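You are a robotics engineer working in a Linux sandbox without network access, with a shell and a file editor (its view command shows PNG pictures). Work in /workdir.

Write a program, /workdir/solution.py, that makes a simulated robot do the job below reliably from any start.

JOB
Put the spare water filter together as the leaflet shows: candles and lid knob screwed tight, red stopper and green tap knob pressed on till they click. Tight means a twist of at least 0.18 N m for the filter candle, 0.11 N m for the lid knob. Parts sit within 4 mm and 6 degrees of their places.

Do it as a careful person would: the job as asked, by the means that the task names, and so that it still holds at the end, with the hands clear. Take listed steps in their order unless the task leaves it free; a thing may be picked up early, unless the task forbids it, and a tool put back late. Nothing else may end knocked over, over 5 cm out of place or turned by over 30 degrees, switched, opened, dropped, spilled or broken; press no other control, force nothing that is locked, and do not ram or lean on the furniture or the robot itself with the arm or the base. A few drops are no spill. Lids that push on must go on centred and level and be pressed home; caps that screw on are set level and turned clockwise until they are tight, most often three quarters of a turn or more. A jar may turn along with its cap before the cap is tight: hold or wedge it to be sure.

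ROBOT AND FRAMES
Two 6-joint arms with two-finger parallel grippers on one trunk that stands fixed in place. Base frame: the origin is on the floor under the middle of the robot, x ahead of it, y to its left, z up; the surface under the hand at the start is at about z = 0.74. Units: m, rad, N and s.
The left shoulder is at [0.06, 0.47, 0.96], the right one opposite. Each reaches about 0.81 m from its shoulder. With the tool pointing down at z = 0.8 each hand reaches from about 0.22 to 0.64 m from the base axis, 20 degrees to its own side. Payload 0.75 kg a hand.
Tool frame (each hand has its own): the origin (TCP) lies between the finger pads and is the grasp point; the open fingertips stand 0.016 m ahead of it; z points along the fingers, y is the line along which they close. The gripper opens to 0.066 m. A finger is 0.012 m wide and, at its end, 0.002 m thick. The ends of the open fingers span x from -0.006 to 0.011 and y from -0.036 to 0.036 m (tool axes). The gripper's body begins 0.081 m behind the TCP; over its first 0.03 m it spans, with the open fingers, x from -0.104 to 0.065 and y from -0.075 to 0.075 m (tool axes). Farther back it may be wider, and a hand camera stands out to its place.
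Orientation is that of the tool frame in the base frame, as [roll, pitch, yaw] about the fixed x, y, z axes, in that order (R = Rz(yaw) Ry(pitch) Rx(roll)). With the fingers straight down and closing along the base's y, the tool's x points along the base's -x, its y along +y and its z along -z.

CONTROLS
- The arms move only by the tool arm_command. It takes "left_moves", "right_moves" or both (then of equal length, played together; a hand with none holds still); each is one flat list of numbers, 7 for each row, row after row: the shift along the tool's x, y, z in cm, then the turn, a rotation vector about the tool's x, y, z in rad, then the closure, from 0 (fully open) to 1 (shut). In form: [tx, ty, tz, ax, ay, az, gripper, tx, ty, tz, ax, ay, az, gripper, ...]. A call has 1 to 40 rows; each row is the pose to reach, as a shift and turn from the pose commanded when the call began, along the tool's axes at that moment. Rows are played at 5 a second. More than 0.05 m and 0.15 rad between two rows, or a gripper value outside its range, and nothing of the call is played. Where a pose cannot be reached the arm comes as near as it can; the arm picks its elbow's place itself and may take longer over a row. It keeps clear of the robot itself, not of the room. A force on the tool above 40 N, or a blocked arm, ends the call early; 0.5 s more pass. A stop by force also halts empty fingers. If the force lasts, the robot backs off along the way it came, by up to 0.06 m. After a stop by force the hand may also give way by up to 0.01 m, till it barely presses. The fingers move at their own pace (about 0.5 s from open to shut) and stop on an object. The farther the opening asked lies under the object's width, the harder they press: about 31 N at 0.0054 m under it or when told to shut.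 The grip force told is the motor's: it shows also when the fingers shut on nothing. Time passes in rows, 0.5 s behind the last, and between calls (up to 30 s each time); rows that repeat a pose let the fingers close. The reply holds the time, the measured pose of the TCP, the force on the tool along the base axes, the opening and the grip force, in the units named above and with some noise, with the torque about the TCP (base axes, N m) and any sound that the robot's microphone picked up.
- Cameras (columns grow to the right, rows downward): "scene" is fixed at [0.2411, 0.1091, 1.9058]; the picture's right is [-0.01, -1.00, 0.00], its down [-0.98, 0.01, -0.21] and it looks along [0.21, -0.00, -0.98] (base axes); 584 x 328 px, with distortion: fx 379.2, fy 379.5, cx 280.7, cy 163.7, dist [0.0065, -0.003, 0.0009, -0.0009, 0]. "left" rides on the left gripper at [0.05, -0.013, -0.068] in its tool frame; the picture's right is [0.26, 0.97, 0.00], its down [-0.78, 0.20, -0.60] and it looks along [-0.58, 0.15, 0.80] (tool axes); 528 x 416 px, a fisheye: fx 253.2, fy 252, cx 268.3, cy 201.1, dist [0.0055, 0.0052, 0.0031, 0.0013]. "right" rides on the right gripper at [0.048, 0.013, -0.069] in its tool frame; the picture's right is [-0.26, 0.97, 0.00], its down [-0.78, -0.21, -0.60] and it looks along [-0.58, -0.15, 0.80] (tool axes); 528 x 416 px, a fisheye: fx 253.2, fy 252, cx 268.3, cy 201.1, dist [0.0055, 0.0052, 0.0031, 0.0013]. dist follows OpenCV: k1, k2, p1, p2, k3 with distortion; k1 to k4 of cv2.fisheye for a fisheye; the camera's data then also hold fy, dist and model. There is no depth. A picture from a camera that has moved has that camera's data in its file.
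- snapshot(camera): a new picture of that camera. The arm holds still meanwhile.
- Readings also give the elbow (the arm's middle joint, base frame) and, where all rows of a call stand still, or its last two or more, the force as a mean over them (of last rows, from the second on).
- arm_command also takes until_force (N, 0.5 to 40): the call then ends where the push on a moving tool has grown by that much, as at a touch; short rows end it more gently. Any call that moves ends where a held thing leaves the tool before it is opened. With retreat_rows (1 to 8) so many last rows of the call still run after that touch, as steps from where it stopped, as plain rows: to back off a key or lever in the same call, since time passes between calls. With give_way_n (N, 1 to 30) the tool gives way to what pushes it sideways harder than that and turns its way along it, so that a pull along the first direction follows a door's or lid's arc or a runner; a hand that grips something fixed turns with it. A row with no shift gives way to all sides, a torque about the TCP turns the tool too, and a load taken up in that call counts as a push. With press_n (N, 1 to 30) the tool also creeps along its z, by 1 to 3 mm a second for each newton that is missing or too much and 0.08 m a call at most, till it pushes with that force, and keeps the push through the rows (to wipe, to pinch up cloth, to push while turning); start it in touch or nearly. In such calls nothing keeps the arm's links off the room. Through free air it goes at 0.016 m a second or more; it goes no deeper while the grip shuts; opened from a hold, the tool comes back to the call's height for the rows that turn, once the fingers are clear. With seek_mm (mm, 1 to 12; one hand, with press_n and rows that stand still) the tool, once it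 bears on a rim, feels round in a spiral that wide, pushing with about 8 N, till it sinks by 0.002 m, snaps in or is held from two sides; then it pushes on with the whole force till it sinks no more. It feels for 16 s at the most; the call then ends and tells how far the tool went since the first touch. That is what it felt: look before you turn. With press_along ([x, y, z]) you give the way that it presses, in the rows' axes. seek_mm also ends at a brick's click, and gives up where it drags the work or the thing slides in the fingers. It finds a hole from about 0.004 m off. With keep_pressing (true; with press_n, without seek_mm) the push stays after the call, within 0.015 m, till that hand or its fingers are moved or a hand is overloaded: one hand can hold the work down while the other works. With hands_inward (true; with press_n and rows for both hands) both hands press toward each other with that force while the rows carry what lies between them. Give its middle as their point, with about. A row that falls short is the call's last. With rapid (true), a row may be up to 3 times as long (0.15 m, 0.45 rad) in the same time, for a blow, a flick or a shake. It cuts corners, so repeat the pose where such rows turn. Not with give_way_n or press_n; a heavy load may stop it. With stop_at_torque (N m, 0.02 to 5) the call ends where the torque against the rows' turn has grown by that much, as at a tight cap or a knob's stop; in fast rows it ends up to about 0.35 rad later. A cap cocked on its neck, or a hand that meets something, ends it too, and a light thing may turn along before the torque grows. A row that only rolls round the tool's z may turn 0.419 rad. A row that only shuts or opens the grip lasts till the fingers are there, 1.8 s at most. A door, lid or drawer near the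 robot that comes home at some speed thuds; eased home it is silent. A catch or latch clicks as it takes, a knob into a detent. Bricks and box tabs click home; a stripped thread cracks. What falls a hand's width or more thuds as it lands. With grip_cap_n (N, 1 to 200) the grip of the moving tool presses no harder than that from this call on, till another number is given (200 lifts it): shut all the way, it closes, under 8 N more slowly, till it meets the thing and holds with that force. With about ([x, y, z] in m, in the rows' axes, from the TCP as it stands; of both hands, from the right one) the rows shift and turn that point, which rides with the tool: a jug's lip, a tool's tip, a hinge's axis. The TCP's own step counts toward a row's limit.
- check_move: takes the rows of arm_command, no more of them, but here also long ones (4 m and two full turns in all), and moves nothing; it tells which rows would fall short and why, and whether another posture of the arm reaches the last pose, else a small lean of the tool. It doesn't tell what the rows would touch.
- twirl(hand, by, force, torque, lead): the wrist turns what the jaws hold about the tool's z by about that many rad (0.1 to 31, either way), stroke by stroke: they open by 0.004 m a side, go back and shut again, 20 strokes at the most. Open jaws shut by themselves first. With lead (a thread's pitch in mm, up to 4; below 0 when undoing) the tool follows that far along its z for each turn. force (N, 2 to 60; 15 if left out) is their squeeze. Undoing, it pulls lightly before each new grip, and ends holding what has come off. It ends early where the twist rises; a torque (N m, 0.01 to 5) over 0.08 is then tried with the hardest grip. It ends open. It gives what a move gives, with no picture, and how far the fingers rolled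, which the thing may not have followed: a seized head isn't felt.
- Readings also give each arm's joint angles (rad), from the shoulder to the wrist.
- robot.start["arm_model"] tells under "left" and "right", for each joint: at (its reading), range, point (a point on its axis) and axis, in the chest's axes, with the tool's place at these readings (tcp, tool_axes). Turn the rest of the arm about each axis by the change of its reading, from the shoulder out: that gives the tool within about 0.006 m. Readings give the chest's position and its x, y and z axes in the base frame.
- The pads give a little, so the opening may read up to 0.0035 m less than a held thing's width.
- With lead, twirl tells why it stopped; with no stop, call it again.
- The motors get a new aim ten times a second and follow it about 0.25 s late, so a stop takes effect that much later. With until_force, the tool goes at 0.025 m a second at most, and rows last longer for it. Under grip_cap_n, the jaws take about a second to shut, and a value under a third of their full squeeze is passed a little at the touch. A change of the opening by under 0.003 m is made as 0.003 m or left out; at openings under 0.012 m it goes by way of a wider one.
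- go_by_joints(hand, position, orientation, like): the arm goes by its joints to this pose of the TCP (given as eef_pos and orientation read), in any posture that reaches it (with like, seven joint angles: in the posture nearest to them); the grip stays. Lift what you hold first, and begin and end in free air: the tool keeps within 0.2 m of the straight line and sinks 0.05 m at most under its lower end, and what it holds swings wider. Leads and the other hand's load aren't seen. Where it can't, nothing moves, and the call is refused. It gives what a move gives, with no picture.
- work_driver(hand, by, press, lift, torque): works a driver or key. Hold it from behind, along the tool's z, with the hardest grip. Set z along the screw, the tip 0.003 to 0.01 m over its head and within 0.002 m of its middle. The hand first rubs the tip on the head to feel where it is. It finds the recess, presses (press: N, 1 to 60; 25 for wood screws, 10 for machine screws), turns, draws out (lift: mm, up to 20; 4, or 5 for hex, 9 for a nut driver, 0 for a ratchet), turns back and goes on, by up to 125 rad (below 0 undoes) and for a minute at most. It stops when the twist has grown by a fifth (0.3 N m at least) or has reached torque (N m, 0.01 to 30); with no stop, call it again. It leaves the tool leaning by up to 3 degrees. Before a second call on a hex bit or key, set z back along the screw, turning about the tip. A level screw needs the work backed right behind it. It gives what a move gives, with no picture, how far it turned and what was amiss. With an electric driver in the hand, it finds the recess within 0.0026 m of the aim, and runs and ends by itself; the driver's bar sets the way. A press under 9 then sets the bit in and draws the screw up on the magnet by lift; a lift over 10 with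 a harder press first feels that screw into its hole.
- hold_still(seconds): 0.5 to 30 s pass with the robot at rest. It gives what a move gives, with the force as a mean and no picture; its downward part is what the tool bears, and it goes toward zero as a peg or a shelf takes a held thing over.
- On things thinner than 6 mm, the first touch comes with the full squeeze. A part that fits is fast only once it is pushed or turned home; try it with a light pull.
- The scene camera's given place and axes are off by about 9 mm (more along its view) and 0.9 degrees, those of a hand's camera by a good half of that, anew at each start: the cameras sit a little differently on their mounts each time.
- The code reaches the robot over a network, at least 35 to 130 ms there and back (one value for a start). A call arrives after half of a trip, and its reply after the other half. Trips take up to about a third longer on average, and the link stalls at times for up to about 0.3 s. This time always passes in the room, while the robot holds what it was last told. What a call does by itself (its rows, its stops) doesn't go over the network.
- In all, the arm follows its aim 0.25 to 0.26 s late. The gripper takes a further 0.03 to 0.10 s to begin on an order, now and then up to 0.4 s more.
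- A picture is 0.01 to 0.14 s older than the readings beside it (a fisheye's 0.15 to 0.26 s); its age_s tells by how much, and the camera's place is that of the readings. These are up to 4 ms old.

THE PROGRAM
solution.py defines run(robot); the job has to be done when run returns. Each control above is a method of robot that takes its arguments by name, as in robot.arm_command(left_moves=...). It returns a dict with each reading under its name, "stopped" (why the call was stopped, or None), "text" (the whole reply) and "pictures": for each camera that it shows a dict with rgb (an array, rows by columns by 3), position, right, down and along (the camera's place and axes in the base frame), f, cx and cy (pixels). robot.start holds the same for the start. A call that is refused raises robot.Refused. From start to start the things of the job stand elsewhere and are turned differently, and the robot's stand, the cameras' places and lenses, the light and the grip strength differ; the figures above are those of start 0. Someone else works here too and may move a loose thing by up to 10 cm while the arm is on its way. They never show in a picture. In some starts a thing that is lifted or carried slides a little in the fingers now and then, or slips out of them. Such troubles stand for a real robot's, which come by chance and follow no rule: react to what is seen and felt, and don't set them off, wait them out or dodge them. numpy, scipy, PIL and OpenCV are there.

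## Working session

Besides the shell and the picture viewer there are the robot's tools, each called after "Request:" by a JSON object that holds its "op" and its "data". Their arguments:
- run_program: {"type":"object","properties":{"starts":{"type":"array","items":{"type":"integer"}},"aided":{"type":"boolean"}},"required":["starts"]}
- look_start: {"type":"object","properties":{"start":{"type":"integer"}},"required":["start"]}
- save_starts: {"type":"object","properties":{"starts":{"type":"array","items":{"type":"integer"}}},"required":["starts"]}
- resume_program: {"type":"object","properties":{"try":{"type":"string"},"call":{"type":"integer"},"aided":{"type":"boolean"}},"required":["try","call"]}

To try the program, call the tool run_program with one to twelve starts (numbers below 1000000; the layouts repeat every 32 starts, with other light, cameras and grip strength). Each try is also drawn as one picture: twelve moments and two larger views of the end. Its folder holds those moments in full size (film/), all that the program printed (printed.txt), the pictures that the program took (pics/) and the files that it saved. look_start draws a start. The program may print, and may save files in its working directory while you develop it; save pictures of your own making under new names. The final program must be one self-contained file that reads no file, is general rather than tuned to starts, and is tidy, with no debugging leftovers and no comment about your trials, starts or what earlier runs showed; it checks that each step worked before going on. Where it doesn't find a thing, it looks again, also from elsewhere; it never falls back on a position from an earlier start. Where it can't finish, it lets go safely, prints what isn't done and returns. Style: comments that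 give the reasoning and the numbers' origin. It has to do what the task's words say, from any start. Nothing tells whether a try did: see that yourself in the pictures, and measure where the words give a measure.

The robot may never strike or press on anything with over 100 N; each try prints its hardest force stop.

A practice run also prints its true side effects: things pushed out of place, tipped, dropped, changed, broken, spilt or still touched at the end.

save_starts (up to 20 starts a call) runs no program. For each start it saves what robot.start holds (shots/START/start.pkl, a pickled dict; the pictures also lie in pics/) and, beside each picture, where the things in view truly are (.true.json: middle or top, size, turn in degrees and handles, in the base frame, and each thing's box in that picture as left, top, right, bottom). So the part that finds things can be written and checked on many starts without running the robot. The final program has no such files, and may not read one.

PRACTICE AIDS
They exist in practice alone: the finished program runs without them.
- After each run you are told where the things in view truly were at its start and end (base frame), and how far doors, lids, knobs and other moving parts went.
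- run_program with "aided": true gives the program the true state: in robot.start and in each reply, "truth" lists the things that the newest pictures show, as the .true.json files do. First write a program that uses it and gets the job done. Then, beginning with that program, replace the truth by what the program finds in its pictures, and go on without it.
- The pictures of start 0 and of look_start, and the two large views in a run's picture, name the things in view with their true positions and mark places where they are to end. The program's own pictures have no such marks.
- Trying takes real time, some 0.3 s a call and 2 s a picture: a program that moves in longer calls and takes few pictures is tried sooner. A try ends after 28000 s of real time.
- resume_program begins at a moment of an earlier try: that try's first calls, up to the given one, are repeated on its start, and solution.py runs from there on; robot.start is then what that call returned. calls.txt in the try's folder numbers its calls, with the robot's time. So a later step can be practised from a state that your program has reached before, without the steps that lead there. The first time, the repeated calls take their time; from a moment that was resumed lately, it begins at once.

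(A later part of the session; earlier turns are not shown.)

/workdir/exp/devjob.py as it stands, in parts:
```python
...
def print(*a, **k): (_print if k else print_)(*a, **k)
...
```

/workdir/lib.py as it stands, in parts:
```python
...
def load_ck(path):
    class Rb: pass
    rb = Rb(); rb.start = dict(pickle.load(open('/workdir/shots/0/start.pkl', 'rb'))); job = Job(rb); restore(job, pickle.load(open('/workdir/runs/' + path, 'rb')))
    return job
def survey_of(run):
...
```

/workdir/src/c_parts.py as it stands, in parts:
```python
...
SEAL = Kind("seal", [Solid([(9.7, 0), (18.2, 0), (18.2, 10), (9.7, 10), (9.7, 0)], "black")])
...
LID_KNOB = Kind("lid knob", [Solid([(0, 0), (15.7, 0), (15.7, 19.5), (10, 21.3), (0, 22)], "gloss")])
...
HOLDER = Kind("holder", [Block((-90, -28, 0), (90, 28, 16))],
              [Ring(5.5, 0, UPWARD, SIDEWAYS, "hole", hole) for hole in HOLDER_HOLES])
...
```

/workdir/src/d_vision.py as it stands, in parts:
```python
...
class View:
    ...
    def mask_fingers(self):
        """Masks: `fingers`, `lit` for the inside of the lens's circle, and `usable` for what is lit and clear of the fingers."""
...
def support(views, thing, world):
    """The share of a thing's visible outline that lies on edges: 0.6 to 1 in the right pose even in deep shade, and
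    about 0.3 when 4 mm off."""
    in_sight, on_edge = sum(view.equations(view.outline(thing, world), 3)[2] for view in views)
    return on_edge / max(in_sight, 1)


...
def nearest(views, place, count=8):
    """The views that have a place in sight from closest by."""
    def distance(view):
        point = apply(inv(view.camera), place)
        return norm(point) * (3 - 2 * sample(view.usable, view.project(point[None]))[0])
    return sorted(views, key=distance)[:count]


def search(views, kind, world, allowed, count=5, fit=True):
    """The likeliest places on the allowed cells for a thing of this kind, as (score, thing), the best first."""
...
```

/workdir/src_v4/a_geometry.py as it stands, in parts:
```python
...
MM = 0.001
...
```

```bash
cd /workdir && awk -F'[][]' '$2>=1255 && $2<=1380' runs/029_start100/log.txt | cut -c1-220; cat lib.py; cat exp/show.py
```

```text
[1255]   saw upper chamber 1.3 -0.2 1.6 yaw 0.0 score 0.00 n 0 moved 0.0/0.0
[1255]   saw lid 0.5 0.4 0.2 score 0.71 n 233 moved 0.6/0.6
[1255]  misfit lid [-0.3 -0.5  0.1] tilt 0.6 yaw -70.0 | lid in upper chamber: 0.0 0.0 110.0 tilt 0 yaw 106/-99
[1255] STACK [342. -65.] -96.0 t0 | collar 1 -2 122 | chamber 3 -3 169 y-3 | lid 3 -3 232 | seal -27 -14 130 | seal 32 -17 130 | knob -0 -121 66 | stopper 5 34 146 | candle -28 -13 167 | candle 32 -16 167
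[1255] CHECKPOINT 13 t=1742 real=2607 in calls=2518 cpu=76 mem=407
[1255] STEP screw the lid knob on
[1255]  next_move lid knob left lean 20 cost 4.6 from [0.249 0.062] -> None [0.24 0.08 0.74]
[1264]   saw lid knob 0.8 1.4 -0.3 score 0.16 n 46 moved 0.0/0.0
[1278]  find_again lid knob 1.2 -54.0 -0.4
[1278] MISHAP the lid knob was not where it had been; trying again
[1280]  next_move lid knob left lean 40 cost 7.9 from [0.249 0.006] -> None [0.24 0.06 0.74]
[1287]   saw lid knob 1.2 -54.0 -0.4 score -0.00 n 47 moved 0.0/0.0
[1304]  find_again lid knob 6.6 -51.1 -0.3
[1304] MISHAP the lid knob was not where it had been; trying again
[1306]  next_move lid knob left lean 40 cost 7.7 from [0.255 0.009] -> None [0.24 0.06 0.74]
[1309]    >> arm_command {} stops so far: 1, the hardest at 46 N | stopped in row 13 (left hand): the force on the tool passed its limit at 46 N (the readings are from after the stop)
[1309]    MOVED filter lid [ 0.34  -0.068  0.972] [ 0.346 -0.081  0.972] hands [0.16 0.44]
[1309]    MOVED candle seal [ 0.323 -0.096  0.87 ] [ 0.33  -0.109  0.87 ] hands [0.14 0.46]
[1309]    MOVED blanking stopper [ 0.376 -0.073  0.886] [ 0.382 -0.084  0.886] hands [0.15 0.48]
[1309]    MOVED filter candle [ 0.324 -0.096  0.907] [ 0.331 -0.109  0.907] hands [0.14 0.44]
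[1309] MISHAP the left arm was stopped: stopped in row 13 (left hand): the force on the tool passed its limit at 46 N (the readings are from after the stop); the commanded pose is now the measured one; trying again
[1310]    >> arm_command {} stops so far: 1, the hardest at 46 N
[1311]    >> arm_command {} stops so far: 1, the hardest at 46 N
[1311]  next_move lid knob left lean 40 cost 7.7 from [0.255 0.009] -> None [0.24 0.06 0.74]
[1312]    >> arm_command {} stops so far: 1, the hardest at 46 N
[1313]    >> arm_command {} stops so far: 1, the hardest at 46 N
[1314]    >> arm_command {} stops so far: 1, the hardest at 46 N
[1315]    >> arm_command {} stops so far: 1, the hardest at 46 N
[1316]    >> arm_command {} stops so far: 1, the hardest at 46 N
[1317]    >> arm_command {} stops so far: 1, the hardest at 46 N
[1318]   saw lid knob 6.6 -51.1 -0.3 score 0.07 n 47 moved 0.0/0.0
[1319]    >> arm_command {} stops so far: 1, the hardest at 46 N
[1320]    >> arm_command {} stops so far: 1, the hardest at 46 N
[1321]    >> arm_command {} stops so far: 1, the hardest at 46 N
[1322]    >> arm_command {} stops so far: 1, the hardest at 46 N
[1323]    >> arm_command {} stops so far: 1, the hardest at 46 N
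[1325]    >> arm_command {} stops so far: 1, the hardest at 46 N
[1326]    >> arm_command {} stops so far: 1, the hardest at 46 N
[1327]    >> arm_command {} stops so far: 1, the hardest at 46 N
[1328]    >> arm_command {} stops so far: 1, the hardest at 46 N
[1329]    >> arm_command {} stops so far: 1, the hardest at 46 N
[1330]    >> arm_command {} stops so far: 1, the hardest at 46 N
[1331]    >> arm_command {} stops so far: 1, the hardest at 46 N
[1332]    >> arm_command {} stops so far: 1, the hardest at 46 N
[1334]    >> arm_command {} stops so far: 1, the hardest at 46 N
[1335]    >> arm_command {} stops so far: 1, the hardest at 46 N
[1336]    >> arm_command {} stops so far: 1, the hardest at 46 N
[1337]    >> arm_command {} stops so far: 1, the hardest at 46 N
[1338]  find_again lid knob 4.7 -4.2 -0.3
[1338] MISHAP the lid knob was not where it had been; trying again
[1339]    >> arm_command {} stops so far: 1, the hardest at 46 N
[1340]    >> arm_command {} stops so far: 1, the hardest at 46 N
[1340]  next_move lid knob left lean 20 cost 4.5 from [0.253 0.056] -> None [0.24 0.08 0.74]
[1341]    >> arm_command {} stops so far: 1, the hardest at 46 N
[1342]    >> arm_command {} stops so far: 1, the hardest at 46 N
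[1343]    >> arm_command {} stops so far: 1, the hardest at 46 N
[1344]    >> arm_command {} stops so far: 1, the hardest at 46 N
[1345]    >> arm_command {} stops so far: 1, the hardest at 46 N
[1346]    >> arm_command {} stops so far: 1, the hardest at 46 N
[1347]   saw lid knob 3.3 -3.4 0.2 score 0.28 n 49 moved 1.8/0.3
[1348]    >> arm_command {} stops so far: 1, the hardest at 46 N
[1349]    >> arm_command {} stops so far: 1, the hardest at 46 N
[1350]    >> arm_command {} stops so far: 1, the hardest at 46 N
[1351]    >> arm_command {'until_force': 15} stops so far: 1, the hardest at 46 N
[1352]    >> arm_command {} stops so far: 1, the hardest at 46 N
[1353]    >> arm_command {} stops so far: 1, the hardest at 46 N
[1354]    >> arm_command {} stops so far: 1, the hardest at 46 N
[1355]    >> arm_command {} stops so far: 1, the hardest at 46 N
[1355]  lower 0.5 F 1
[1356]    >> arm_command {} stops so far: 1, the hardest at 46 N
[1357]    >> arm_command {} stops so far: 1, the hardest at 46 N
[1357]  close lid knob w 30.2 relax moved [ 0.2  1.1 -0.2] close moved [ 0.2 -0.9  0.2] F -0
[1357]  grasp lid knob width 30.2 tool miss [ 1.7 -0.2  0.4]
[1358]    >> arm_command {} stops so far: 1, the hardest at 46 N
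[1359]    >> arm_command {} stops so far: 1, the hardest at 46 N
[1360]   saw held lid knob 0.6 1.4 0.2 tilt 0/1 score 0.59 n 38 moved 2.4/0.1
[1361]    >> arm_command {} stops so far: 1, the hardest at 46 N
[1362]    >> arm_command {} stops so far: 1, the hardest at 46 N
[1363]    >> arm_command {} stops so far: 1, the hardest at 46 N
[1364]    >> arm_command {} stops so far: 1, the hardest at 46 N
[1365]    >> arm_command {} stops so far: 1, the hardest at 46 N
[1366]   saw held lid knob 1.2 3.2 -0.8 tilt 2/1 score 0.39 n 39 moved 1.5/1.7
[1367]    >> arm_command {'until_force': 15} stops so far: 1, the hardest at 46 N
[1368]    >> arm_command {} stops so far: 1, the hardest at 46 N
[1369]    >> arm_command {} stops so far: 1, the hardest at 46 N
[1369]  lower 3.6 F 8 held lid knob 0.5 2.4 0.3 tilt 0/1 | 
[1370]    >> arm_command {} stops so far: 1, the hardest at 46 N
[1371]    >> arm_command {} stops so far: 1, the hardest at 46 N
[1372]    >> arm_command {} stops so far: 1, the hardest at 46 N
[1372]  let_go lid knob 0.5 2.3 -0.3 
[1372]  next_move lid knob right lean 0 cost 0.5 from [0.24  0.078] -> lid [ 0.338 -0.069  0.984]
[1373]    >> arm_command {} stops so far: 1, the hardest at 46 N
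[1374]    >> arm_command {} stops so far: 1, the hardest at 46 N
[1375]    >> arm_command {} stops so far: 1, the hardest at 46 N
[1376]    >> arm_command {} stops so far: 1, the hardest at 46 N
[1377]    >> arm_command {} stops so far: 1, the hardest at 46 N
[1378]    >> arm_command {} stops so far: 1, the hardest at 46 N
[1379]    >> arm_command {} stops so far: 1, the hardest at 46 N
import glob
exec(''.join(open(f).read() for f in sorted(glob.glob('/workdir/src/*.py'))+['/workdir/exp/dev.py']))
import os
def load_view(run, n):
    """(view, job-like world, truth) of a dev picture"""
    side, lens, width, s, truth = pickle.load(open(f'/workdir/runs/{run}/view_{n:04d}.pkl', 'rb'))
    class Rb: pass
    rb = Rb(); rb.start = dict(pickle.load(open('/workdir/shots/0/start.pkl', 'rb'))); rb.start[side + '_grip_width'] = width
    job = Job(rb); restore(job, s); arm = [a for a in job.arms if a.side == side][0]
    return View(arm, lens), job, truth
_d = open('/workdir/exp/devjob.py').read()
KINDS = {k.name: k for k in (CROCK, CHAMBER, LID, COLLAR, CARTRIDGE, SEAL, TAP_KNOB, LID_KNOB, STOPPER, CANDLE, HOLDER, LEAFLET)}
exec(_d[_d.index('ALL_HOLDS ='):_d.index('# ---- end of shared')])
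def load_ck(path):
    class Rb: pass
    rb = Rb(); rb.start = dict(pickle.load(open('/workdir/shots/0/start.pkl', 'rb'))); job = Job(rb); restore(job, pickle.load(open('/workdir/runs/' + path, 'rb')))
    return job
def survey_of(run):
    fs = sorted(glob.glob(f'/workdir/runs/{run}/view_*.pkl'))[:18]
    class Rb: pass
    rb = Rb(); rb.start = dict(pickle.load(open('/workdir/shots/0/start.pkl', 'rb'))); job = Job(rb); views = []; truth = {}
    for f in fs:
        side, lens, width, s, tt = pickle.load(open(f, 'rb'))
        views.append(View([a for a in job.arms if a.side == side][0], lens))
    from truth import truth as T_
    return job, views, T_(int(run.split('start')[1]) % 32)
import sys
exec(open('/workdir/lib.py').read())
# show.py run:n[:crop] ... ; draws the belief *after* the look (taken from the next view's state when 'a' is given)
ims=[]
for a in sys.argv[2:]:
    run,n=a.split(':')[:2]; v,job,tt=load_view(run,int(n))
    im=draw(v,job.world,2)
    if sys.argv[1]=='c': im=im[230:710,270:750]
    elif sys.argv[1]=='r': im=cv2.resize(v.lens['rgb'],None,fx=2,fy=2,interpolation=cv2.INTER_CUBIC)[::-1,::-1][230:710,270:750]
    elif sys.argv[1]=='f': im=cv2.resize(im,None,fx=.55,fy=.55,interpolation=cv2.INTER_AREA)
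    ims.append(np.ascontiguousarray(im))
sheet(ims,min(3,len(ims)))
```

```bash
cd /workdir && cat src/d_vision.py
```

```text
# ----------------------------------------------------------------------------
# Seeing. A thing is found by its colour, then its model's outline is fitted to the edges in the pictures.
# ----------------------------------------------------------------------------

def over(value, level, width):
    return np.clip(0.5 + 0.5 * (value - level) / width, 0, 1)


def every(*tests):
    return np.minimum.reduce(tests)


# Colours in u = log(red/green), v = log(blue/green) and l = mean log brightness, which shading leaves much alone.
# Each camera's cast is taken out by bringing the table's wood to WOOD.
WOOD = np.array([0.17, -0.31, 4.62])
COLOURS = {
    "sky": lambda u, v, l: every(over(v, 0.0, 0.06), over(-u, 0.08, 0.05), over(-v, -0.45, 0.08), over(l, 3.9, 0.2)),
    "blue": lambda u, v, l: every(over(v, 0.25, 0.2), over(v - u, 0.6, 0.2)),
    "wood": lambda u, v, l: every(over(u - v, 0.36, 0.06), over(-u, -0.32, 0.05), over(l, 3.6, 0.2)),
    "cream": lambda u, v, l: every(over(v - u, -0.34, 0.07), over(u - v, 0.06, 0.07), over(l, 3.7, 0.2)),
    "white": lambda u, v, l: every(over(v - u, -0.25, 0.1), over(l, 4.1, 0.2), over(u, -0.12, 0.05)),
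    "stone": lambda u, v, l: every(over(v - u, -0.25, 0.1), over(l, 3.7, 0.2), over(u, -0.16, 0.05)),
    "black": lambda u, v, l: every(over(-l, -4.15, 0.2), over(v, -0.26, 0.08), over(-v, -0.3, 0.08), over(-u, -0.4, 0.1)),
    # The lid knob is glossy: its top has a grey sheen and its side mirrors the table.
    "gloss": lambda u, v, l: np.maximum(every(over(-l, -3.95, 0.2), over(-v, -0.3, 0.08), over(-u, -0.4, 0.1), over(u, -0.25, 0.06)),
                                        every(over(u, -0.13, 0.05), COLOURS["finger"](u, v, l - 0.1))),
    "hole": lambda u, v, l: every(over(-l, -4.2, 0.3), over(-v, -0.1, 0.1)),
    "finger": lambda u, v, l: every(over(-l, -4.6, 0.2), over(v, -0.16, 0.08), over(u, -0.2, 0.06), over(-v, -0.25, 0.08)),
    "red": lambda u, v, l: over(u + v / 2, 0.38, 0.15),
    "brass": lambda u, v, l: over(-v, 0.3, 0.15),
    "green": lambda u, v, l: every(over(-u, 0.15, 0.2), over(-v, 0.2, 0.1)),
}


def sample(image, pixels):
    """An image's values at these pixels. Images are kept as bytes or words to save memory, and read as 0 to 1."""
    flat = np.ascontiguousarray(pixels.reshape(-1, pixels.shape[-2], 2), np.float32)
    values = cv2.remap(image, flat, None, cv2.INTER_LINEAR, borderMode=cv2.BORDER_REPLICATE)
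    return values.reshape(pixels.shape[:-1] + image.shape[2:]) / np.float32(np.iinfo(image.dtype).max)


def log_colour(rgb):
    """The logarithm of colours from 0 to 1, in grey levels; the 6 levels added keep the grain in the dark down."""
    return np.log(255 * rgb + 6)


class View:
    """A hand camera's picture, with the posture in which it was taken."""

    def __init__(self, arm, picture):
        self.arm, self.lens, self.opening = arm, picture, arm.width
        u, _, vt = np.linalg.svd(np.stack([picture["right"], picture["down"], picture["along"]], 1))
        self.q = arm.ideal_ik(pose(picture["position"], u @ vt) @ inv(GIVEN_MOUNT[arm.side]))
        self.rgb = cv2.GaussianBlur(picture["rgb"] * np.uint16(257), (0, 0), 0.7)
        u, v, l = self.tones(np.zeros(3))
        wood = (u - v > 0.35) & (l > 3.8) & (u > 0.05) & (u < 0.35)
        if wood.sum() > 15000:
            arm.cast = np.array([np.median(channel[wood]) for channel in (u, v, l)]) - WOOD
        self.cast = arm.cast
        self.likeness = {}
        self.nudge = np.eye(4)
        self.mask_fingers()

    @property
    def camera(self):
        return self.nudge @ self.arm.fk(self.q) @ self.arm.mount

    def seen_from(self, thing):
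        """A thing's pose in the camera's frame."""
        return inv(self.arm.mount if thing.arm is self.arm else self.camera) @ thing.T

    def tones(self, cast):
        red, green, blue = cv2.split(log_colour(self.rgb / np.float32(65535)))
        return [tone - np.float32(c) for tone, c in zip((red - green, blue - green, (red + green + blue) / 3), cast)]

    def like(self, colour):
        if colour not in self.likeness:
            self.likeness[colour] = (255 * COLOURS[colour](*self.tones(self.cast))).astype(np.uint8)
        return self.likeness[colour]

    def project(self, points):
        """Camera frame to pixels, by OpenCV's fisheye model."""
        lens, k = self.lens, self.lens["dist"]
        r = np.hypot(points[..., 0], points[..., 1]) + 1e-12
        t = np.minimum(np.arctan2(r, points[..., 2]), 1.5)
        s = t * t
        scale = t * (1 + s * (k[0] + s * (k[1] + s * (k[2] + s * k[3])))) / r
        return np.stack([lens["f"] * scale * points[..., 0] + lens["cx"],
                         lens["fy"] * scale * points[..., 1] + lens["cy"]], -1)

    def mask_fingers(self):
        """Masks: `fingers`, `lit` for the inside of the lens's circle, and `usable` for what is lit and clear of the fingers."""
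        mask = np.zeros(self.rgb.shape[:2], np.uint8)
        corners = finger_corners(self.opening, 2)
        rings = np.stack([corners, (corners + np.roll(corners, -1, 2)) / 2], 3).reshape(2, -1, 8, 3)
        for finger in np.round(16 * self.project(apply(inv(self.arm.mount), rings))).astype(np.int32):
            for a, b in zip(finger, finger[1:]):
                for k in range(8):
                    cv2.fillConvexPoly(mask, cv2.convexHull(np.array([a[k], a[k - 1], b[k], b[k - 1]])), 255, 8, 4)
        self.lit = cv2.circle(0 * mask, (round(self.lens["cx"]), round(self.lens["cy"])), 267, 255, -1)
        self.lit[:4] = self.lit[-4:] = self.lit[:, :4] = self.lit[:, -4:] = 0
        self.fingers = mask
        self.usable = self.lit & ~cv2.dilate(mask, np.ones((7, 7), np.uint8))

    def open_ground(self, world):
        """`usable` without what the tall things cover."""
        mask = self.usable.copy()
        for thing in world:
            if thing.kind in (CROCK, CHAMBER) and thing.arm is None:
                points = apply(self.seen_from(thing), thing.kind.solids[0].skin(15 * MM))
                if points[:, 2].min() > 0:
                    cv2.fillConvexPoly(mask, cv2.convexHull(self.project(points).astype(np.int32)), 0)
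        return mask

    def outline(self, thing, others):
        """The visible stretches of a thing's marks, and of the parts that are fast on it: (colour, points, outward
        directions) in the camera's frame."""
        T = self.seen_from(thing)
        middle = apply(T, thing.kind.middle)
        size = np.arcsin(min(1, thing.kind.reach / norm(middle)))
        if angle_between(middle, UP) > 1.05 + size:
            return []
        covers = [(inv(T), thing.kind)]
        for other in others:
            if other is not thing and other.arm in (None, self.arm):
                U = self.seen_from(other)
                there = apply(U, other.kind.middle)
                if (norm(there) - other.kind.reach < norm(middle) + thing.kind.reach
                        and angle_between(there, middle) < size + np.arcsin(min(1, other.kind.reach / norm(there)))):
                    covers.append((inv(U), other.kind))
        stretches = [stretch for part in others if part.fast and part.carrier is thing for stretch in self.outline(part, others)]
        for mark in thing.marks:
            points, outward = mark.outline(inv(T)[:3, 3], max(1.5 * MM, 0.018 * norm(middle)))
            points, outward = apply(T, points), outward @ T[:3, :3].T
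            clear = points + 0.8 * MM * (outward - unit(points))
            seen = np.ones(len(points), bool)
            for back, kind in covers:
                for solid in kind.solids:
                    seen[seen] = ~solid.hides(apply(back, clear[seen]), back[:3, 3])
            if seen.sum() > 2:
                stretches.append((mark.colour, points[seen], outward[seen]))
        return stretches

    def finger_outline(self):
        """The same for the fingers' own edges, which show where the camera sits on the hand."""
        corners = apply(inv(self.arm.mount), finger_corners(self.opening, 4)[:, :21])
        points = ((corners[:, 1:] + corners[:, :-1]) / 2).reshape(-1, 3)
        normal = unit(np.cross(np.diff(corners, axis=1).reshape(-1, 3), points))
        ahead, behind = (sample(self.fingers, self.project(points + s * normal * norm(points)[:, None]))
                         for s in (0.01, -0.01))
        rim = abs(ahead - behind) > 0.9
        return [("finger", points[rim], (normal * np.sign(behind - ahead)[:, None])[rim])]

    def edges(self, colour, points, outward, reach):
        """Search across the outline, `reach` pixels either way, for where the colour ends.

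        Returns how far out (pixels) the edge lies, how a point's shift changes that, and which points are in sight and
        which of those have an edge."""
        pixels = self.project(points)
        slopes = np.stack([(self.project(points + 1e-6 * e) - pixels) / 1e-6 for e in np.eye(3)], 2)
        along = np.einsum("nij,nj->ni", slopes, np.cross(unit(points), outward))
        normal = unit(along[:, ::-1] * [1, -1])
        normal *= np.sign(np.einsum("ni,nij,nj->n", normal, slopes, outward))[:, None]
        steps = np.arange(-reach - 4, reach + 4.01, 0.5)
        line = pixels[:, None] + steps[:, None] * normal[:, None]
        total = np.cumsum(np.c_[np.zeros(len(line)), sample(self.like(colour), line)], 1)
        j = np.arange(8, len(steps) - 8)
        drop = (total[:, j] - total[:, j - 6] - total[:, j + 7] + total[:, j + 1]) / 6
        if reach < 6:
            # Stains, shade and odd backgrounds defeat the colour test, so close by any sharp change counts for half.
            log = log_colour(sample(self.rgb, line))
            drop = np.maximum(drop, 0) + 0.5 * np.minimum(norm(log[:, j - 3] - log[:, j + 3]) / 0.5, 1)
        best = np.argmax(drop * (1 - 0.3 * (steps[j] / reach) ** 2), 1)
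        rows = np.arange(len(line))
        # The colour test says which edge it is; the steepest change of the raw colour says where exactly.
        profile = sample(self.rgb, line[rows[:, None], j[best][:, None] + np.arange(-8, 9)])
        shade = np.einsum("nkc,nc->nk", profile, profile[:, 2:5].mean(1) - profile[:, 12:15].mean(1))
        slope = np.maximum(shade[:, 2:-4] - shade[:, 4:-2], 0)
        slope = np.maximum(slope - 0.5 * slope.max(1, keepdims=True), 0)
        offset = steps[j[best]] + 0.5 * (slope @ np.arange(-5, 6)) / (slope.sum(1) + 1e-11)
        usable = self.lit if colour == "finger" else self.usable
        in_sight = sample(usable, pixels) > 0.99
        found = in_sight & (drop[rows, best] > 0.4) & (sample(usable, pixels + offset[:, None] * normal) > 0.99)
        return offset, np.einsum("ni,nij->nj", normal, slopes), in_sight, found

    def equations(self, stretches, reach):
        """Weighted normal equations for a small motion (in the camera's frame) that takes an outline to its edges."""
        H, g, counts = np.zeros((6, 6)), np.zeros(6), np.zeros(2)
        for colour, points, outward in stretches:
            offset, slope, in_sight, found = self.edges(colour, points, outward, reach)
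            J = np.c_[slope, np.cross(points, slope)]
            # Neighbouring edge points err alike (facets, shading), so each counts as good to 1.2 pixels only.
            scale = max(0.8, reach / 4)
            weight = found / (1 + (offset / scale) ** 2) / (1.5 * scale) ** 2
            H += J.T @ (J * weight[:, None])
            g += J.T @ (weight * offset)
            counts += in_sight.sum(), (found & (abs(offset) < 2)).sum()
        return H, g, counts


def carry(T):
    """The 6x6 matrix that takes a small motion from the frame T into the frame in which T is given."""
    R, p = T[:3, :3], T[:3, 3]
    return np.block([[R, np.cross(p, R.T).T], [np.zeros((3, 3)), R]])


# How far things may lie from where they are expected (standard deviations of shift and turn).
ON_TABLE = np.array([0.03, 0.03, 0.3 * MM, 0.002, 0.002, 0.5])
# How far an arm's joint offsets, base and camera mount lie from the ideal (the task's figures for readings and
# cameras), and how far a single posture lies from what these explain.
ARM_SPREAD = np.r_[0.015, 0.015, 0.015, 0.05, 0.05, 0.05, millimetres(9, 3, 3), [0.005] * 3, millimetres(3, 3, 5.5),
                   [0.006] * 3]
POSTURE_SPREAD = np.r_[[0.3 * MM] * 3, [0.0012] * 3]


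def adjust(views, spreads, world, reaches, arms=()):
    """Least squares for the poses of the things in `spreads`, and for the calibration of `arms`, over all views.

    `spreads` maps each thing to its freedom: along and about the axes of the base frame (of the tool, if it is held),
    at its middle. Returns for each thing how many outline points are in sight and how many of them lie on an edge."""
    things = list(spreads)
    prior = np.concatenate([spreads[t] for t in things] + [POSTURE_SPREAD] * len(views) + [ARM_SPREAD] * len(arms))
    slot = {item: slice(6 * k, 6 * k + 6) for k, item in enumerate(things + list(views))}
    slot.update({arm: slice(6 * len(slot) + 18 * k, 6 * len(slot) + 18 * k + 18) for k, arm in enumerate(arms)})
    x = np.zeros(len(prior))
    for arm in arms:
        x[slot[arm]] = np.r_[arm.offsets, untwist(shift(*-arm.shoulder) @ arm.base @ shift(*arm.shoulder)),
                             untwist(inv(GIVEN_MOUNT[arm.side]) @ arm.mount)]
    first = {thing: (thing.T, shift(*thing.middle)) for thing in things}
    for view in views:
        view.nudge = np.eye(4)
    for reach in reaches:
        H, g = np.diag(prior ** -2.0), -x / prior**2
        counts = {thing: np.zeros(2) for thing in things}
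        for view in views:
            arm, camera = view.arm, view.camera
            # How the parameters move what the camera sees: by its mount (all), and by the arm (what isn't in the hand).
            by_mount, by_arm = np.zeros((2, 6, len(x)))
            by_arm[:, slot[view]] = -carry(inv(camera) @ shift(*camera[:3, 3]))
            if arm in arms:
                joints = zip(arm.chain(view.q + arm.offsets), (5, 4, 4, 5, 4, 5), (arm.sign, 1, 1, arm.sign, 1, arm.sign))
                turns = np.array([sign * carry(inv(camera) @ arm.base @ T)[:, axis] for T, axis, sign in joints]).T
                by_arm[:, slot[arm]][:, :12] = -np.c_[turns, carry(inv(camera) @ shift(*arm.shoulder))]
                by_mount[:, slot[arm]][:, 12:] = -np.eye(6)
                h, b, _ = view.equations(view.finger_outline(), reach)
                share = 2 / len(views)  # the fingers look the same in every view
                H += share * by_mount.T @ h @ by_mount
                g += share * by_mount.T @ b
            for thing in things:
                h, b, count = view.equations(view.outline(thing, world), reach)
                if count[0]:
                    A = by_mount + (by_arm if thing.arm is None else 0)
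                    A[:, slot[thing]] = carry(inv(camera if thing.arm is None else arm.mount) @ shift(*thing.middle))
                    H += A.T @ h @ A
                    g += A.T @ b
                    counts[thing] += count
        x += np.linalg.solve(H, g)
        for thing, (T, centre) in first.items():
            thing.T = centre @ twist(x[slot[thing]]) @ inv(centre) @ T
        for arm in arms:
            values = x[slot[arm]]
            arm.offsets = values[:6].copy()
            arm.base = shift(*arm.shoulder) @ twist(values[6:12]) @ shift(*-arm.shoulder)
            arm.mount = GIVEN_MOUNT[arm.side] @ twist(values[12:])
        for view in views:
            centre = shift(*(view.arm.fk(view.q) @ view.arm.mount)[:3, 3])
            view.nudge = centre @ twist(x[slot[view]]) @ inv(centre)
            if arms:
                view.mask_fingers()
    return counts


def match(views, thing, world, span=0.0, step=MM):
    """Shift a thing over the table to where its colour best fills its outline and ends there. Returns that score, which
    is about 0.7 for a thing in plain sight and 0 for none, and notes on the thing how many outline points are in sight."""
    line = np.arange(-round(span / step), round(span / step) + 1) * step
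    shifts = np.stack(np.meshgrid(line, line, [0]), -1).reshape(-1, 3)
    total, weight = np.zeros((2, len(shifts)))
    for view in views:
        moves = shifts @ view.camera[:3, :3]
        for colour, points, outward in view.outline(thing, world):
            # Samples on both sides of the outline, out to a step or to 3 pixels.
            depth = np.array([-1, -0.5, 0.5, 1])[:, None, None] * max(step, 0.012 * norm(points[0]))
            pixels = view.project(points + depth * outward + moves[:, None, None])
            like, usable = sample(view.like(colour), pixels), sample(view.usable, pixels).min(1)
            inside, outside = like[:, :2].mean(1), like[:, 2:].mean(1)
            total += (usable * (inside - np.minimum(outside, inside + 0.3))).sum(1)
            weight += usable.sum(1)
    scores = total / (weight + 10 + 0.1 * weight.max())
    thing.T, thing.in_sight = shift(*shifts[scores.argmax()]) @ thing.T, weight[scores.argmax()]
    return scores.max()


def support(views, thing, world):
    """The share of a thing's visible outline that lies on edges: 0.6 to 1 in the right pose even in deep shade, and
    about 0.3 when 4 mm off."""
    in_sight, on_edge = sum(view.equations(view.outline(thing, world), 3)[2] for view in views)
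    return on_edge / max(in_sight, 1)


def find_turn(views, thing, world):
    """Turn a round thing till its keys lie on their colour. A white tap over a grey floor shows little by colour, so
    the present turn is tried too, and the turn is kept that puts most of the keys' outline on edges."""
    kind, scores, tries = thing.kind, [], []
    turns, thing.marks = thing.T @ spin("z", np.arange(0, 360, 6) * DEG), kind.keys
    for thing.T in turns:
        scores.append(match(views, thing, world, step=2.5 * MM) * thing.in_sight)
    summits = [k for k in np.argsort(scores)[::-1] if scores[k] >= max(scores[k - 1], scores[(k + 1) % len(scores)])]
    for thing.T in turns[summits[:3] + [0]]:
        thing.marks = kind.marks + kind.keys
        adjust(views, {thing: ON_TABLE}, world, (8, 5, 3, 2))
        thing.marks = kind.keys
        in_sight, on_edge = sum(view.equations(view.outline(thing, world), 2)[2] for view in views)
        tries.append((on_edge + (match(views, thing, world) - 0.5) * in_sight, thing.T))
    thing.T, thing.marks = max(tries, key=lambda pair: pair[0])[1], kind.marks + kind.keys


# The ground within the arms' reach, at the table's height, in cells of 4 mm.
CELL = 4 * MM
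CELLS = np.stack(np.meshgrid(np.arange(0.1, 0.95, CELL), np.arange(-0.8, 0.8, CELL), [TABLE], indexing="ij"), -1)[:, :, 0]


def colour_map(views, colour, height, world=()):
    """For each cell, how much of the colour the views show at that height over it; near views count more."""
    total, weight = np.zeros((2,) + CELLS.shape[:2], np.float32)
    for view in views:
        points = apply(inv(view.camera), CELLS + height * UP)
        pixels = view.project(points)
        w = sample(view.open_ground(world), pixels) * (0.25 / norm(points)) ** 2
        total += w * sample(view.like(colour), pixels)
        weight += w
    return total / (weight + 0.1)


def table_top(views):
    """For each cell, how far it lies inside the table's edge: that of the hull of the largest stretch of wood."""
    wood = cv2.morphologyEx((colour_map(views, "wood", 0) > 0.5).astype(np.uint8), cv2.MORPH_OPEN, np.ones((3, 3)))
    outlines = cv2.findContours(wood, cv2.RETR_EXTERNAL, cv2.CHAIN_APPROX_SIMPLE)[0]
    if not outlines:
        raise Trouble("the table is not to be seen")
    top = cv2.fillConvexPoly(0 * wood, cv2.convexHull(max(outlines, key=cv2.contourArea)), 1)
    return CELL * cv2.distanceTransform(np.pad(top, 1), cv2.DIST_L2, 5)[1:-1, 1:-1]


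def blobs(values, radius):
    """A map that is high where a patch about that wide stands out from its surroundings."""
    size = radius / CELL
    return cv2.GaussianBlur(values, (0, 0), size / 2) - 0.7 * cv2.GaussianBlur(values, (0, 0), 2 * size)


def peaks(values, apart, count):
    """The cells with the highest values, at least `apart` from each other."""
    values, found = values.copy(), []
    while len(found) < count and values.max() > 0.03:
        found.append(CELLS[np.unravel_index(values.argmax(), values.shape)])
        values[norm(CELLS - found[-1]) < apart] = 0
    return found


def nearest(views, place, count=8):
    """The views that have a place in sight from closest by."""
    def distance(view):
        point = apply(inv(view.camera), place)
        return norm(point) * (3 - 2 * sample(view.usable, view.project(point[None]))[0])
    return sorted(views, key=distance)[:count]


def search(views, kind, world, allowed, count=5, fit=True):
    """The likeliest places on the allowed cells for a thing of this kind, as (score, thing), the best first."""
    found = []
    for rest in kind.rests:
        middle = apply(rest, kind.middle * UP)
        height, radius = (kind.height, 6 * MM) if kind is HOLDER else (middle[2], min(kind.radius, 0.1))
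        cells = (CELLS + max(height, 8 * MM) * UP).reshape(-1, 3)
        free = np.all([allowed.ravel()] + [other.distance(cells) > MM for other in world if other.arm is None], 0)
        values = blobs(colour_map(views, kind.marks[0].colour, height, world), radius) * free.reshape(allowed.shape)
        yaws = np.arange(0, 360, 30) * DEG if rest[2, 2] < 0.9 else [0]
        if kind is LEAFLET:
            yaws = np.arange(-130, -49, 10) * DEG
        if kind is HOLDER:
            values, turned = holes_in_line(values)
        for cell in peaks(values, 1.5 * radius, count):
            if kind is HOLDER:
                yaws = turned.flat[norm(CELLS - cell).argmin()] + np.array([0, np.pi])
            close = nearest(views, cell)
            tries = [Thing(kind, shift(*cell) @ spin("z", yaw) @ shift(*-middle[:2]) @ rest) for yaw in yaws]
            scores = [match(close, thing, world, radius, radius / 5) for thing in tries]
            for k in np.argsort(scores)[::-1][:3]:
                if fit:
                    adjust(close, {tries[k]: ON_TABLE}, world, (12, 12, 6, 3) if kind.reach > 0.07 else (5, 4, 3))
                    scores[k] = match(close, tries[k], world)
                # What would cut into a known thing is likely just an edge or the shadow of that thing.
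                skin = apply(tries[k].T, kind.skin)
                cuts = fit and any(other.distance(skin).min() < -1.4 * MM for other in world if other.arm is None)
                found.append((scores[k] / (1 + cuts), tries[k]))
    return sorted(found, key=lambda pair: -pair[0])


def holes_in_line(values):
    """From a map of dark spots: for each cell, how well it is the middle one of the holder's three, and along what."""
    values = np.maximum(values, 0)
    wide = cv2.dilate(values, np.ones((3, 3)))
    yaws = np.arange(0, 180, 3) * DEG
    steps = np.round(np.c_[np.cos(yaws), np.sin(yaws)] * HOLDER_HOLES[2][0, 3] / CELL).astype(int)
    fits = np.array([np.cbrt(values * np.roll(wide, step, (0, 1)) * np.roll(wide, -step, (0, 1))) for step in steps])
    return fits.max(0), yaws[fits.argmax(0)]


def share_out(views, kinds, world, allowed, fit=True):
    """Find one thing for each entry of `kinds` and add it to the world. Where kinds look alike, a place goes to the
    one that fits it best. Returns the kinds that were not found."""
    wanted = list(kinds)
    found = [pair for kind in dict.fromkeys(kinds) for pair in search(views, kind, world, allowed, fit=fit)]
    for score, thing in sorted(found, key=lambda pair: -pair[0]):
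        if thing.kind in wanted and score > 0.15 and not any(overlap(thing, other) for other in world):
            wanted.remove(thing.kind)
            world.append(thing)
    return wanted


def overlap(thing, other):
    """Whether two things that look alike are so close that they can only be one and the same."""
    alike = any({thing.kind, other.kind} <= group for group in ({SEAL, LID_KNOB}, {CANDLE, CARTRIDGE}, {COLLAR, LID, CHAMBER}))
    return alike and other.arm is None and norm(thing.middle - other.middle) < thing.kind.radius + 5 * MM


def first_sight(views, arms):
    """Calibrate the arms and find all things in the survey's views. Returns the things, the kinds that are missing,
    and the table's map."""
    world, missing = [], []
    # The three big blue parts are plain to see even through uncalibrated arms, so they come first.
    table = table_top(views)
    for kinds in ([COLLAR, LID], [CHAMBER]):
        missing += share_out(views, kinds, world, table > 10 * MM, fit=False)
        adjust(views, dict.fromkeys(world, ON_TABLE), world, (30, 30, 20, 20, 12, 8, 5, 3), arms)
    table = table_top(views)
    missing += share_out(views, [CROCK, LEAFLET], world, table > 10 * MM)
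    for crock in [thing for thing in world if thing.kind is CROCK]:
        find_turn(nearest(views, crock.middle), crock, world)
    for kinds in ([CANDLE, CANDLE, CARTRIDGE, TAP_KNOB, STOPPER], [SEAL, SEAL, LID_KNOB], [HOLDER]):
        missing += share_out(views, kinds, world, table > 10 * MM)
    adjust(views, {thing: ON_TABLE for thing in world if thing.kind is not LEAFLET}, world, (4, 3, 2), arms)
    return world, missing, table
```

```bash
cd /workdir && ls runs/029_start105/view_* | tr '\n' ' '; ls runs/029_start100/view_12[5-9]* runs/029_start100/view_13[0-4]* | tr '\n' ' '; python3 exp/show.py f 029_start105:103 029_start100:1264 029_start100:1287
```

```text
runs/029_start105/view_0005.pkl runs/029_start105/view_0008.pkl runs/029_start105/view_0011.pkl runs/029_start105/view_0014.pkl runs/029_start105/view_0017.pkl runs/029_start105/view_0020.pkl runs/029_start105/view_0023.pkl runs/029_start105/view_0027.pkl runs/029_start105/view_0031.pkl runs/029_start105/view_0036.pkl runs/029_start105/view_0039.pkl runs/029_start105/view_0042.pkl runs/029_start105/view_0045.pkl runs/029_start105/view_0048.pkl runs/029_start105/view_0051.pkl runs/029_start105/view_0054.pkl runs/029_start105/view_0058.pkl runs/029_start105/view_0062.pkl runs/029_start105/view_0069.pkl runs/029_start105/view_0079.pkl runs/029_start105/view_0086.pkl runs/029_start105/view_0103.pkl runs/029_start105/view_0112.pkl runs/029_start105/view_0117.pkl runs/029_start105/view_0121.pkl runs/029_start105/view_0125.pkl runs/029_start105/view_0132.pkl runs/029_start105/view_0142.pkl runs/029_start105/view_0148.pkl runs/029_start105/view_0152.pkl runs/029_start105/view_0156.pkl runs/029_start105/view_0164.pkl runs/029_start105/view_0176.pkl runs/029_start105/view_0181.pkl runs/029_start105/view_0184.pkl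 runs/029_start105/view_0187.pkl runs/029_start100/view_1255.pkl runs/029_start100/view_1264.pkl runs/029_start100/view_1270.pkl runs/029_start100/view_1274.pkl runs/029_start100/view_1278.pkl runs/029_start100/view_1287.pkl runs/029_start100/view_1293.pkl runs/029_start100/view_1299.pkl runs/029_start100/view_1304.pkl runs/029_start100/view_1318.pkl runs/029_start100/view_1324.pkl runs/029_start100/view_1333.pkl runs/029_start100/view_1338.pkl runs/029_start100/view_1347.pkl 
```

```bash
cd /workdir && python3 exp/show.py f 029_start105:103 029_start105:117 029_start105:121 029_start100:1264 029_start100:1270 029_start100:1274
```

```text
(no output)
```

View /workdir/v/a.png

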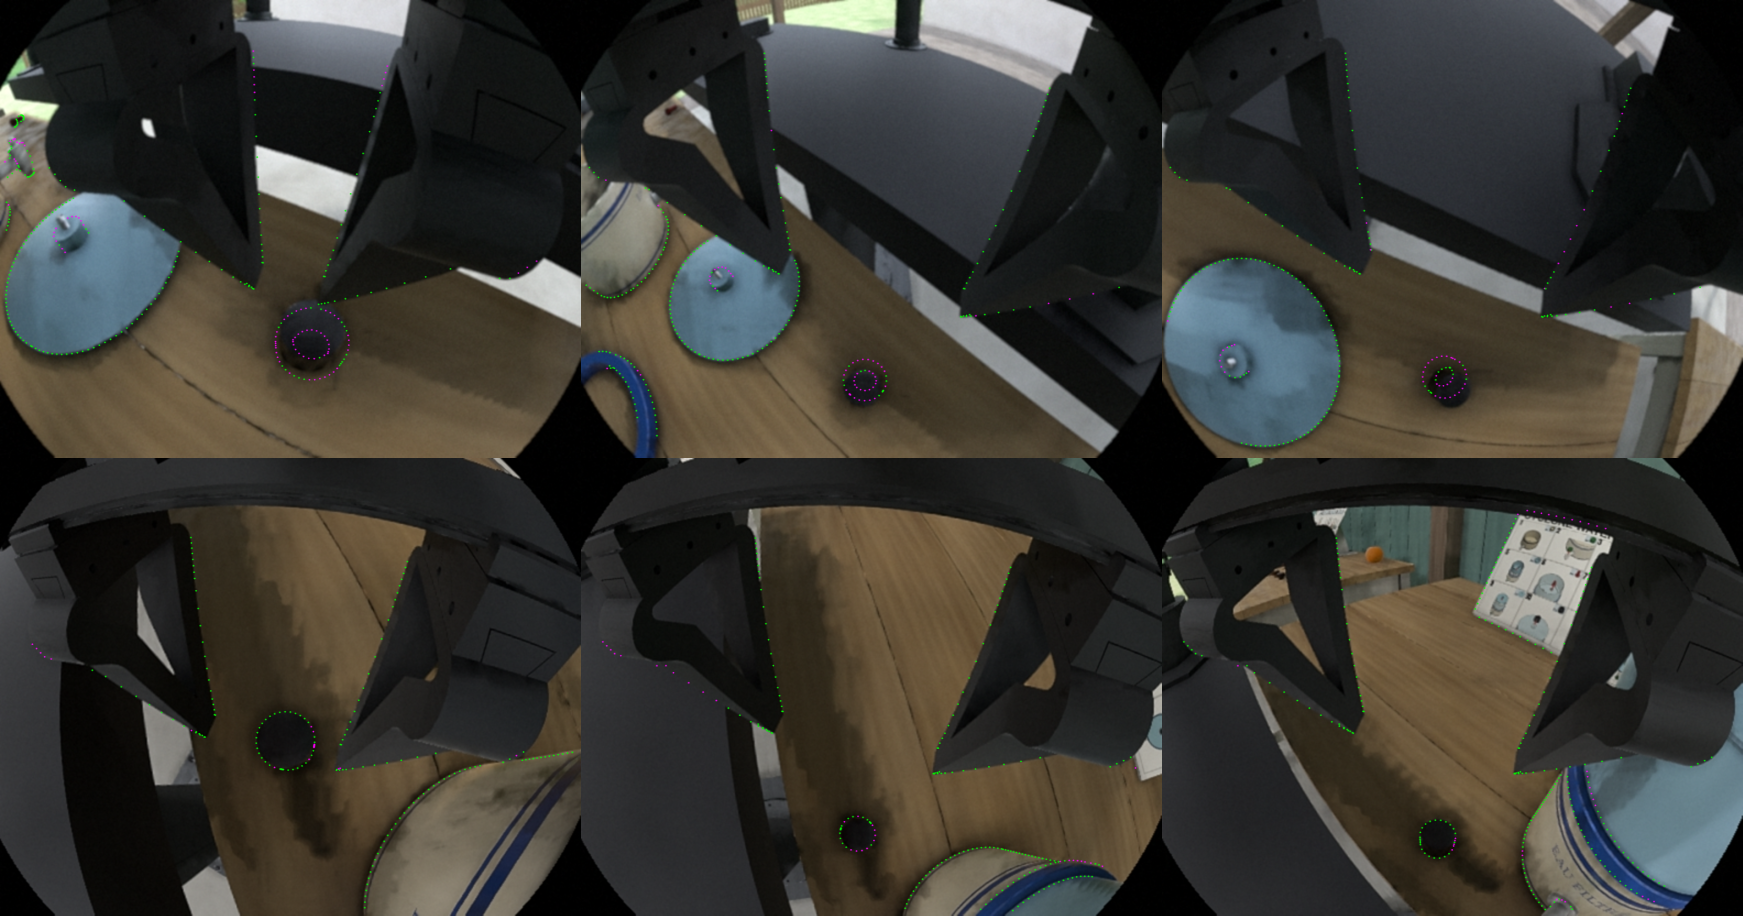

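```bash
cd /workdir && cat exp/s3.py; cat > /tmp/a.py <<'E'
exec(open('/workdir/lib.py').read())
job=load_ck('029_start105/ck_0.pkl')
for t in job.world: print(t.name,t.middle)
job,views,tt=survey_of('029_start105')
j2=load_ck('029_start105/ck_0.pkl')
for a,b in zip(job.arms,j2.arms): a.offsets,a.base,a.mount=b.offsets,b.base,b.mount
for v in views: v.mask_fingers()
W=[t for t in j2.world if t.kind not in (SEAL,LID_KNOB,HOLDER)]
for k in (SEAL,LID_KNOB):
    for s,t in search(views,k,W,j2.table>10*MM):
        print(k.name,round(s,2),t.middle, round(support(nearest(views,t.middle),t,W),2))
print([ (t['name'],t['centre']) for t in tt if 'seal' in t['name'] or 'knob' in t['name']])
E
python3 /tmp/a.py
```

```text
import sys,time
exec(open('/workdir/lib.py').read())
for run in sys.argv[1:]:
    t0=time.time()
    if run.startswith('010'):
        arms,views,tt=load_survey(run); arms=list(arms.values())
        from truth import truth as T_
        tt=T_(int(run.split('start')[1])%32)
    else:
        job,views,tt=survey_of(run); arms=job.arms
    world,missing,table=first_sight(views,arms)
    R=[]
    for t in world:
        m=apply(t.T,t.kind.middle if t.kind is not CROCK else [0,-.026,.06]); ts=truth_of(t.kind,tt)
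        if ts: R.append((t,m,min((np.array(u['centre']) for u in ts),key=lambda c:norm(m-c))))
    d=np.array([m-c for t,m,c in R]); c=np.array([c for t,m,c in R]); c0=c-c.mean(0); d-=np.median(d,0)
    w=np.clip((c0[:,0]*d[:,1]-c0[:,1]*d[:,0]).sum()/(c0[:,:2]**2).sum(),-.02,.02); d-=w*np.c_[-c0[:,1],c0[:,0],0*c0[:,0]]; e=norm(d-np.median(d,0))/MM
    print(run,f'{time.time()-t0:.0f}s median {np.median(e):.1f}',[k.name for k in missing],[(r[0].name,round(x,1)) for r,x in zip(R,e) if x>2.5], miss([t for t in world if t.kind is CROCK][0],tt).split('yaw')[1],flush=True)
    print('    dirs',[(t.name[:4],round(float(wrap(np.arctan2(t.T[1,2],t.T[0,2])-min(truth_of(t.kind,tt),key=lambda u:norm(t.middle-u['centre']))['yaw']*DEG-np.pi/2)/DEG))) for t in world if t.lies and t.kind in (CANDLE,STOPPER)],flush=True)
lid [0.3131 0.1964 0.7614]
collar [0.5344 0.2264 0.7501]
upper chamber [ 0.6844 -0.2127  0.7878]
crock [0.3911 0.02   0.8001]
leaflet [0.7812 0.1588 0.8716]
cartridge [0.4338 0.4294 0.778 ]
tap knob [ 0.3919 -0.4794  0.7493]
candle [ 0.3097 -0.1606  0.7569]
candle [ 0.4437 -0.403   0.7577]
stopper [ 0.2263 -0.3929  0.7493]
lid knob [ 0.5469 -0.3541  0.7503]
seal [ 0.5223 -0.1511  0.745 ]
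seal [0.2819 0.3606 0.7453]
holder [ 0.383  -0.3147  0.7479]
seal 0.5 [ 0.5491 -0.3548  0.7451] 0.93
seal 0.49 [ 0.5226 -0.1511  0.745 ] 0.9
seal 0.26 [0.2812 0.3595 0.7452] 0.63
seal 0.1 [ 0.7058 -0.1496  0.745 ] 0.82
seal 0.04 [ 0.6745 -0.274   0.745 ] 0.53
lid knob 0.67 [ 0.5466 -0.3539  0.7505] 0.76
lid knob 0.66 [ 0.5198 -0.1522  0.7505] 0.78
lid knob 0.52 [0.2805 0.3582 0.7506] 0.93
lid knob 0.15 [ 0.4358 -0.3947  0.7506] 0.65
lid knob 0.13 [ 0.2309 -0.3839  0.7506] 0.62
[('candle seal', [0.522, -0.154, 0.745]), ('candle seal', [0.549, -0.356, 0.745]), ('tap knob', [0.392, -0.48, 0.75]), ('lid knob', [0.282, 0.355, 0.751])]
```

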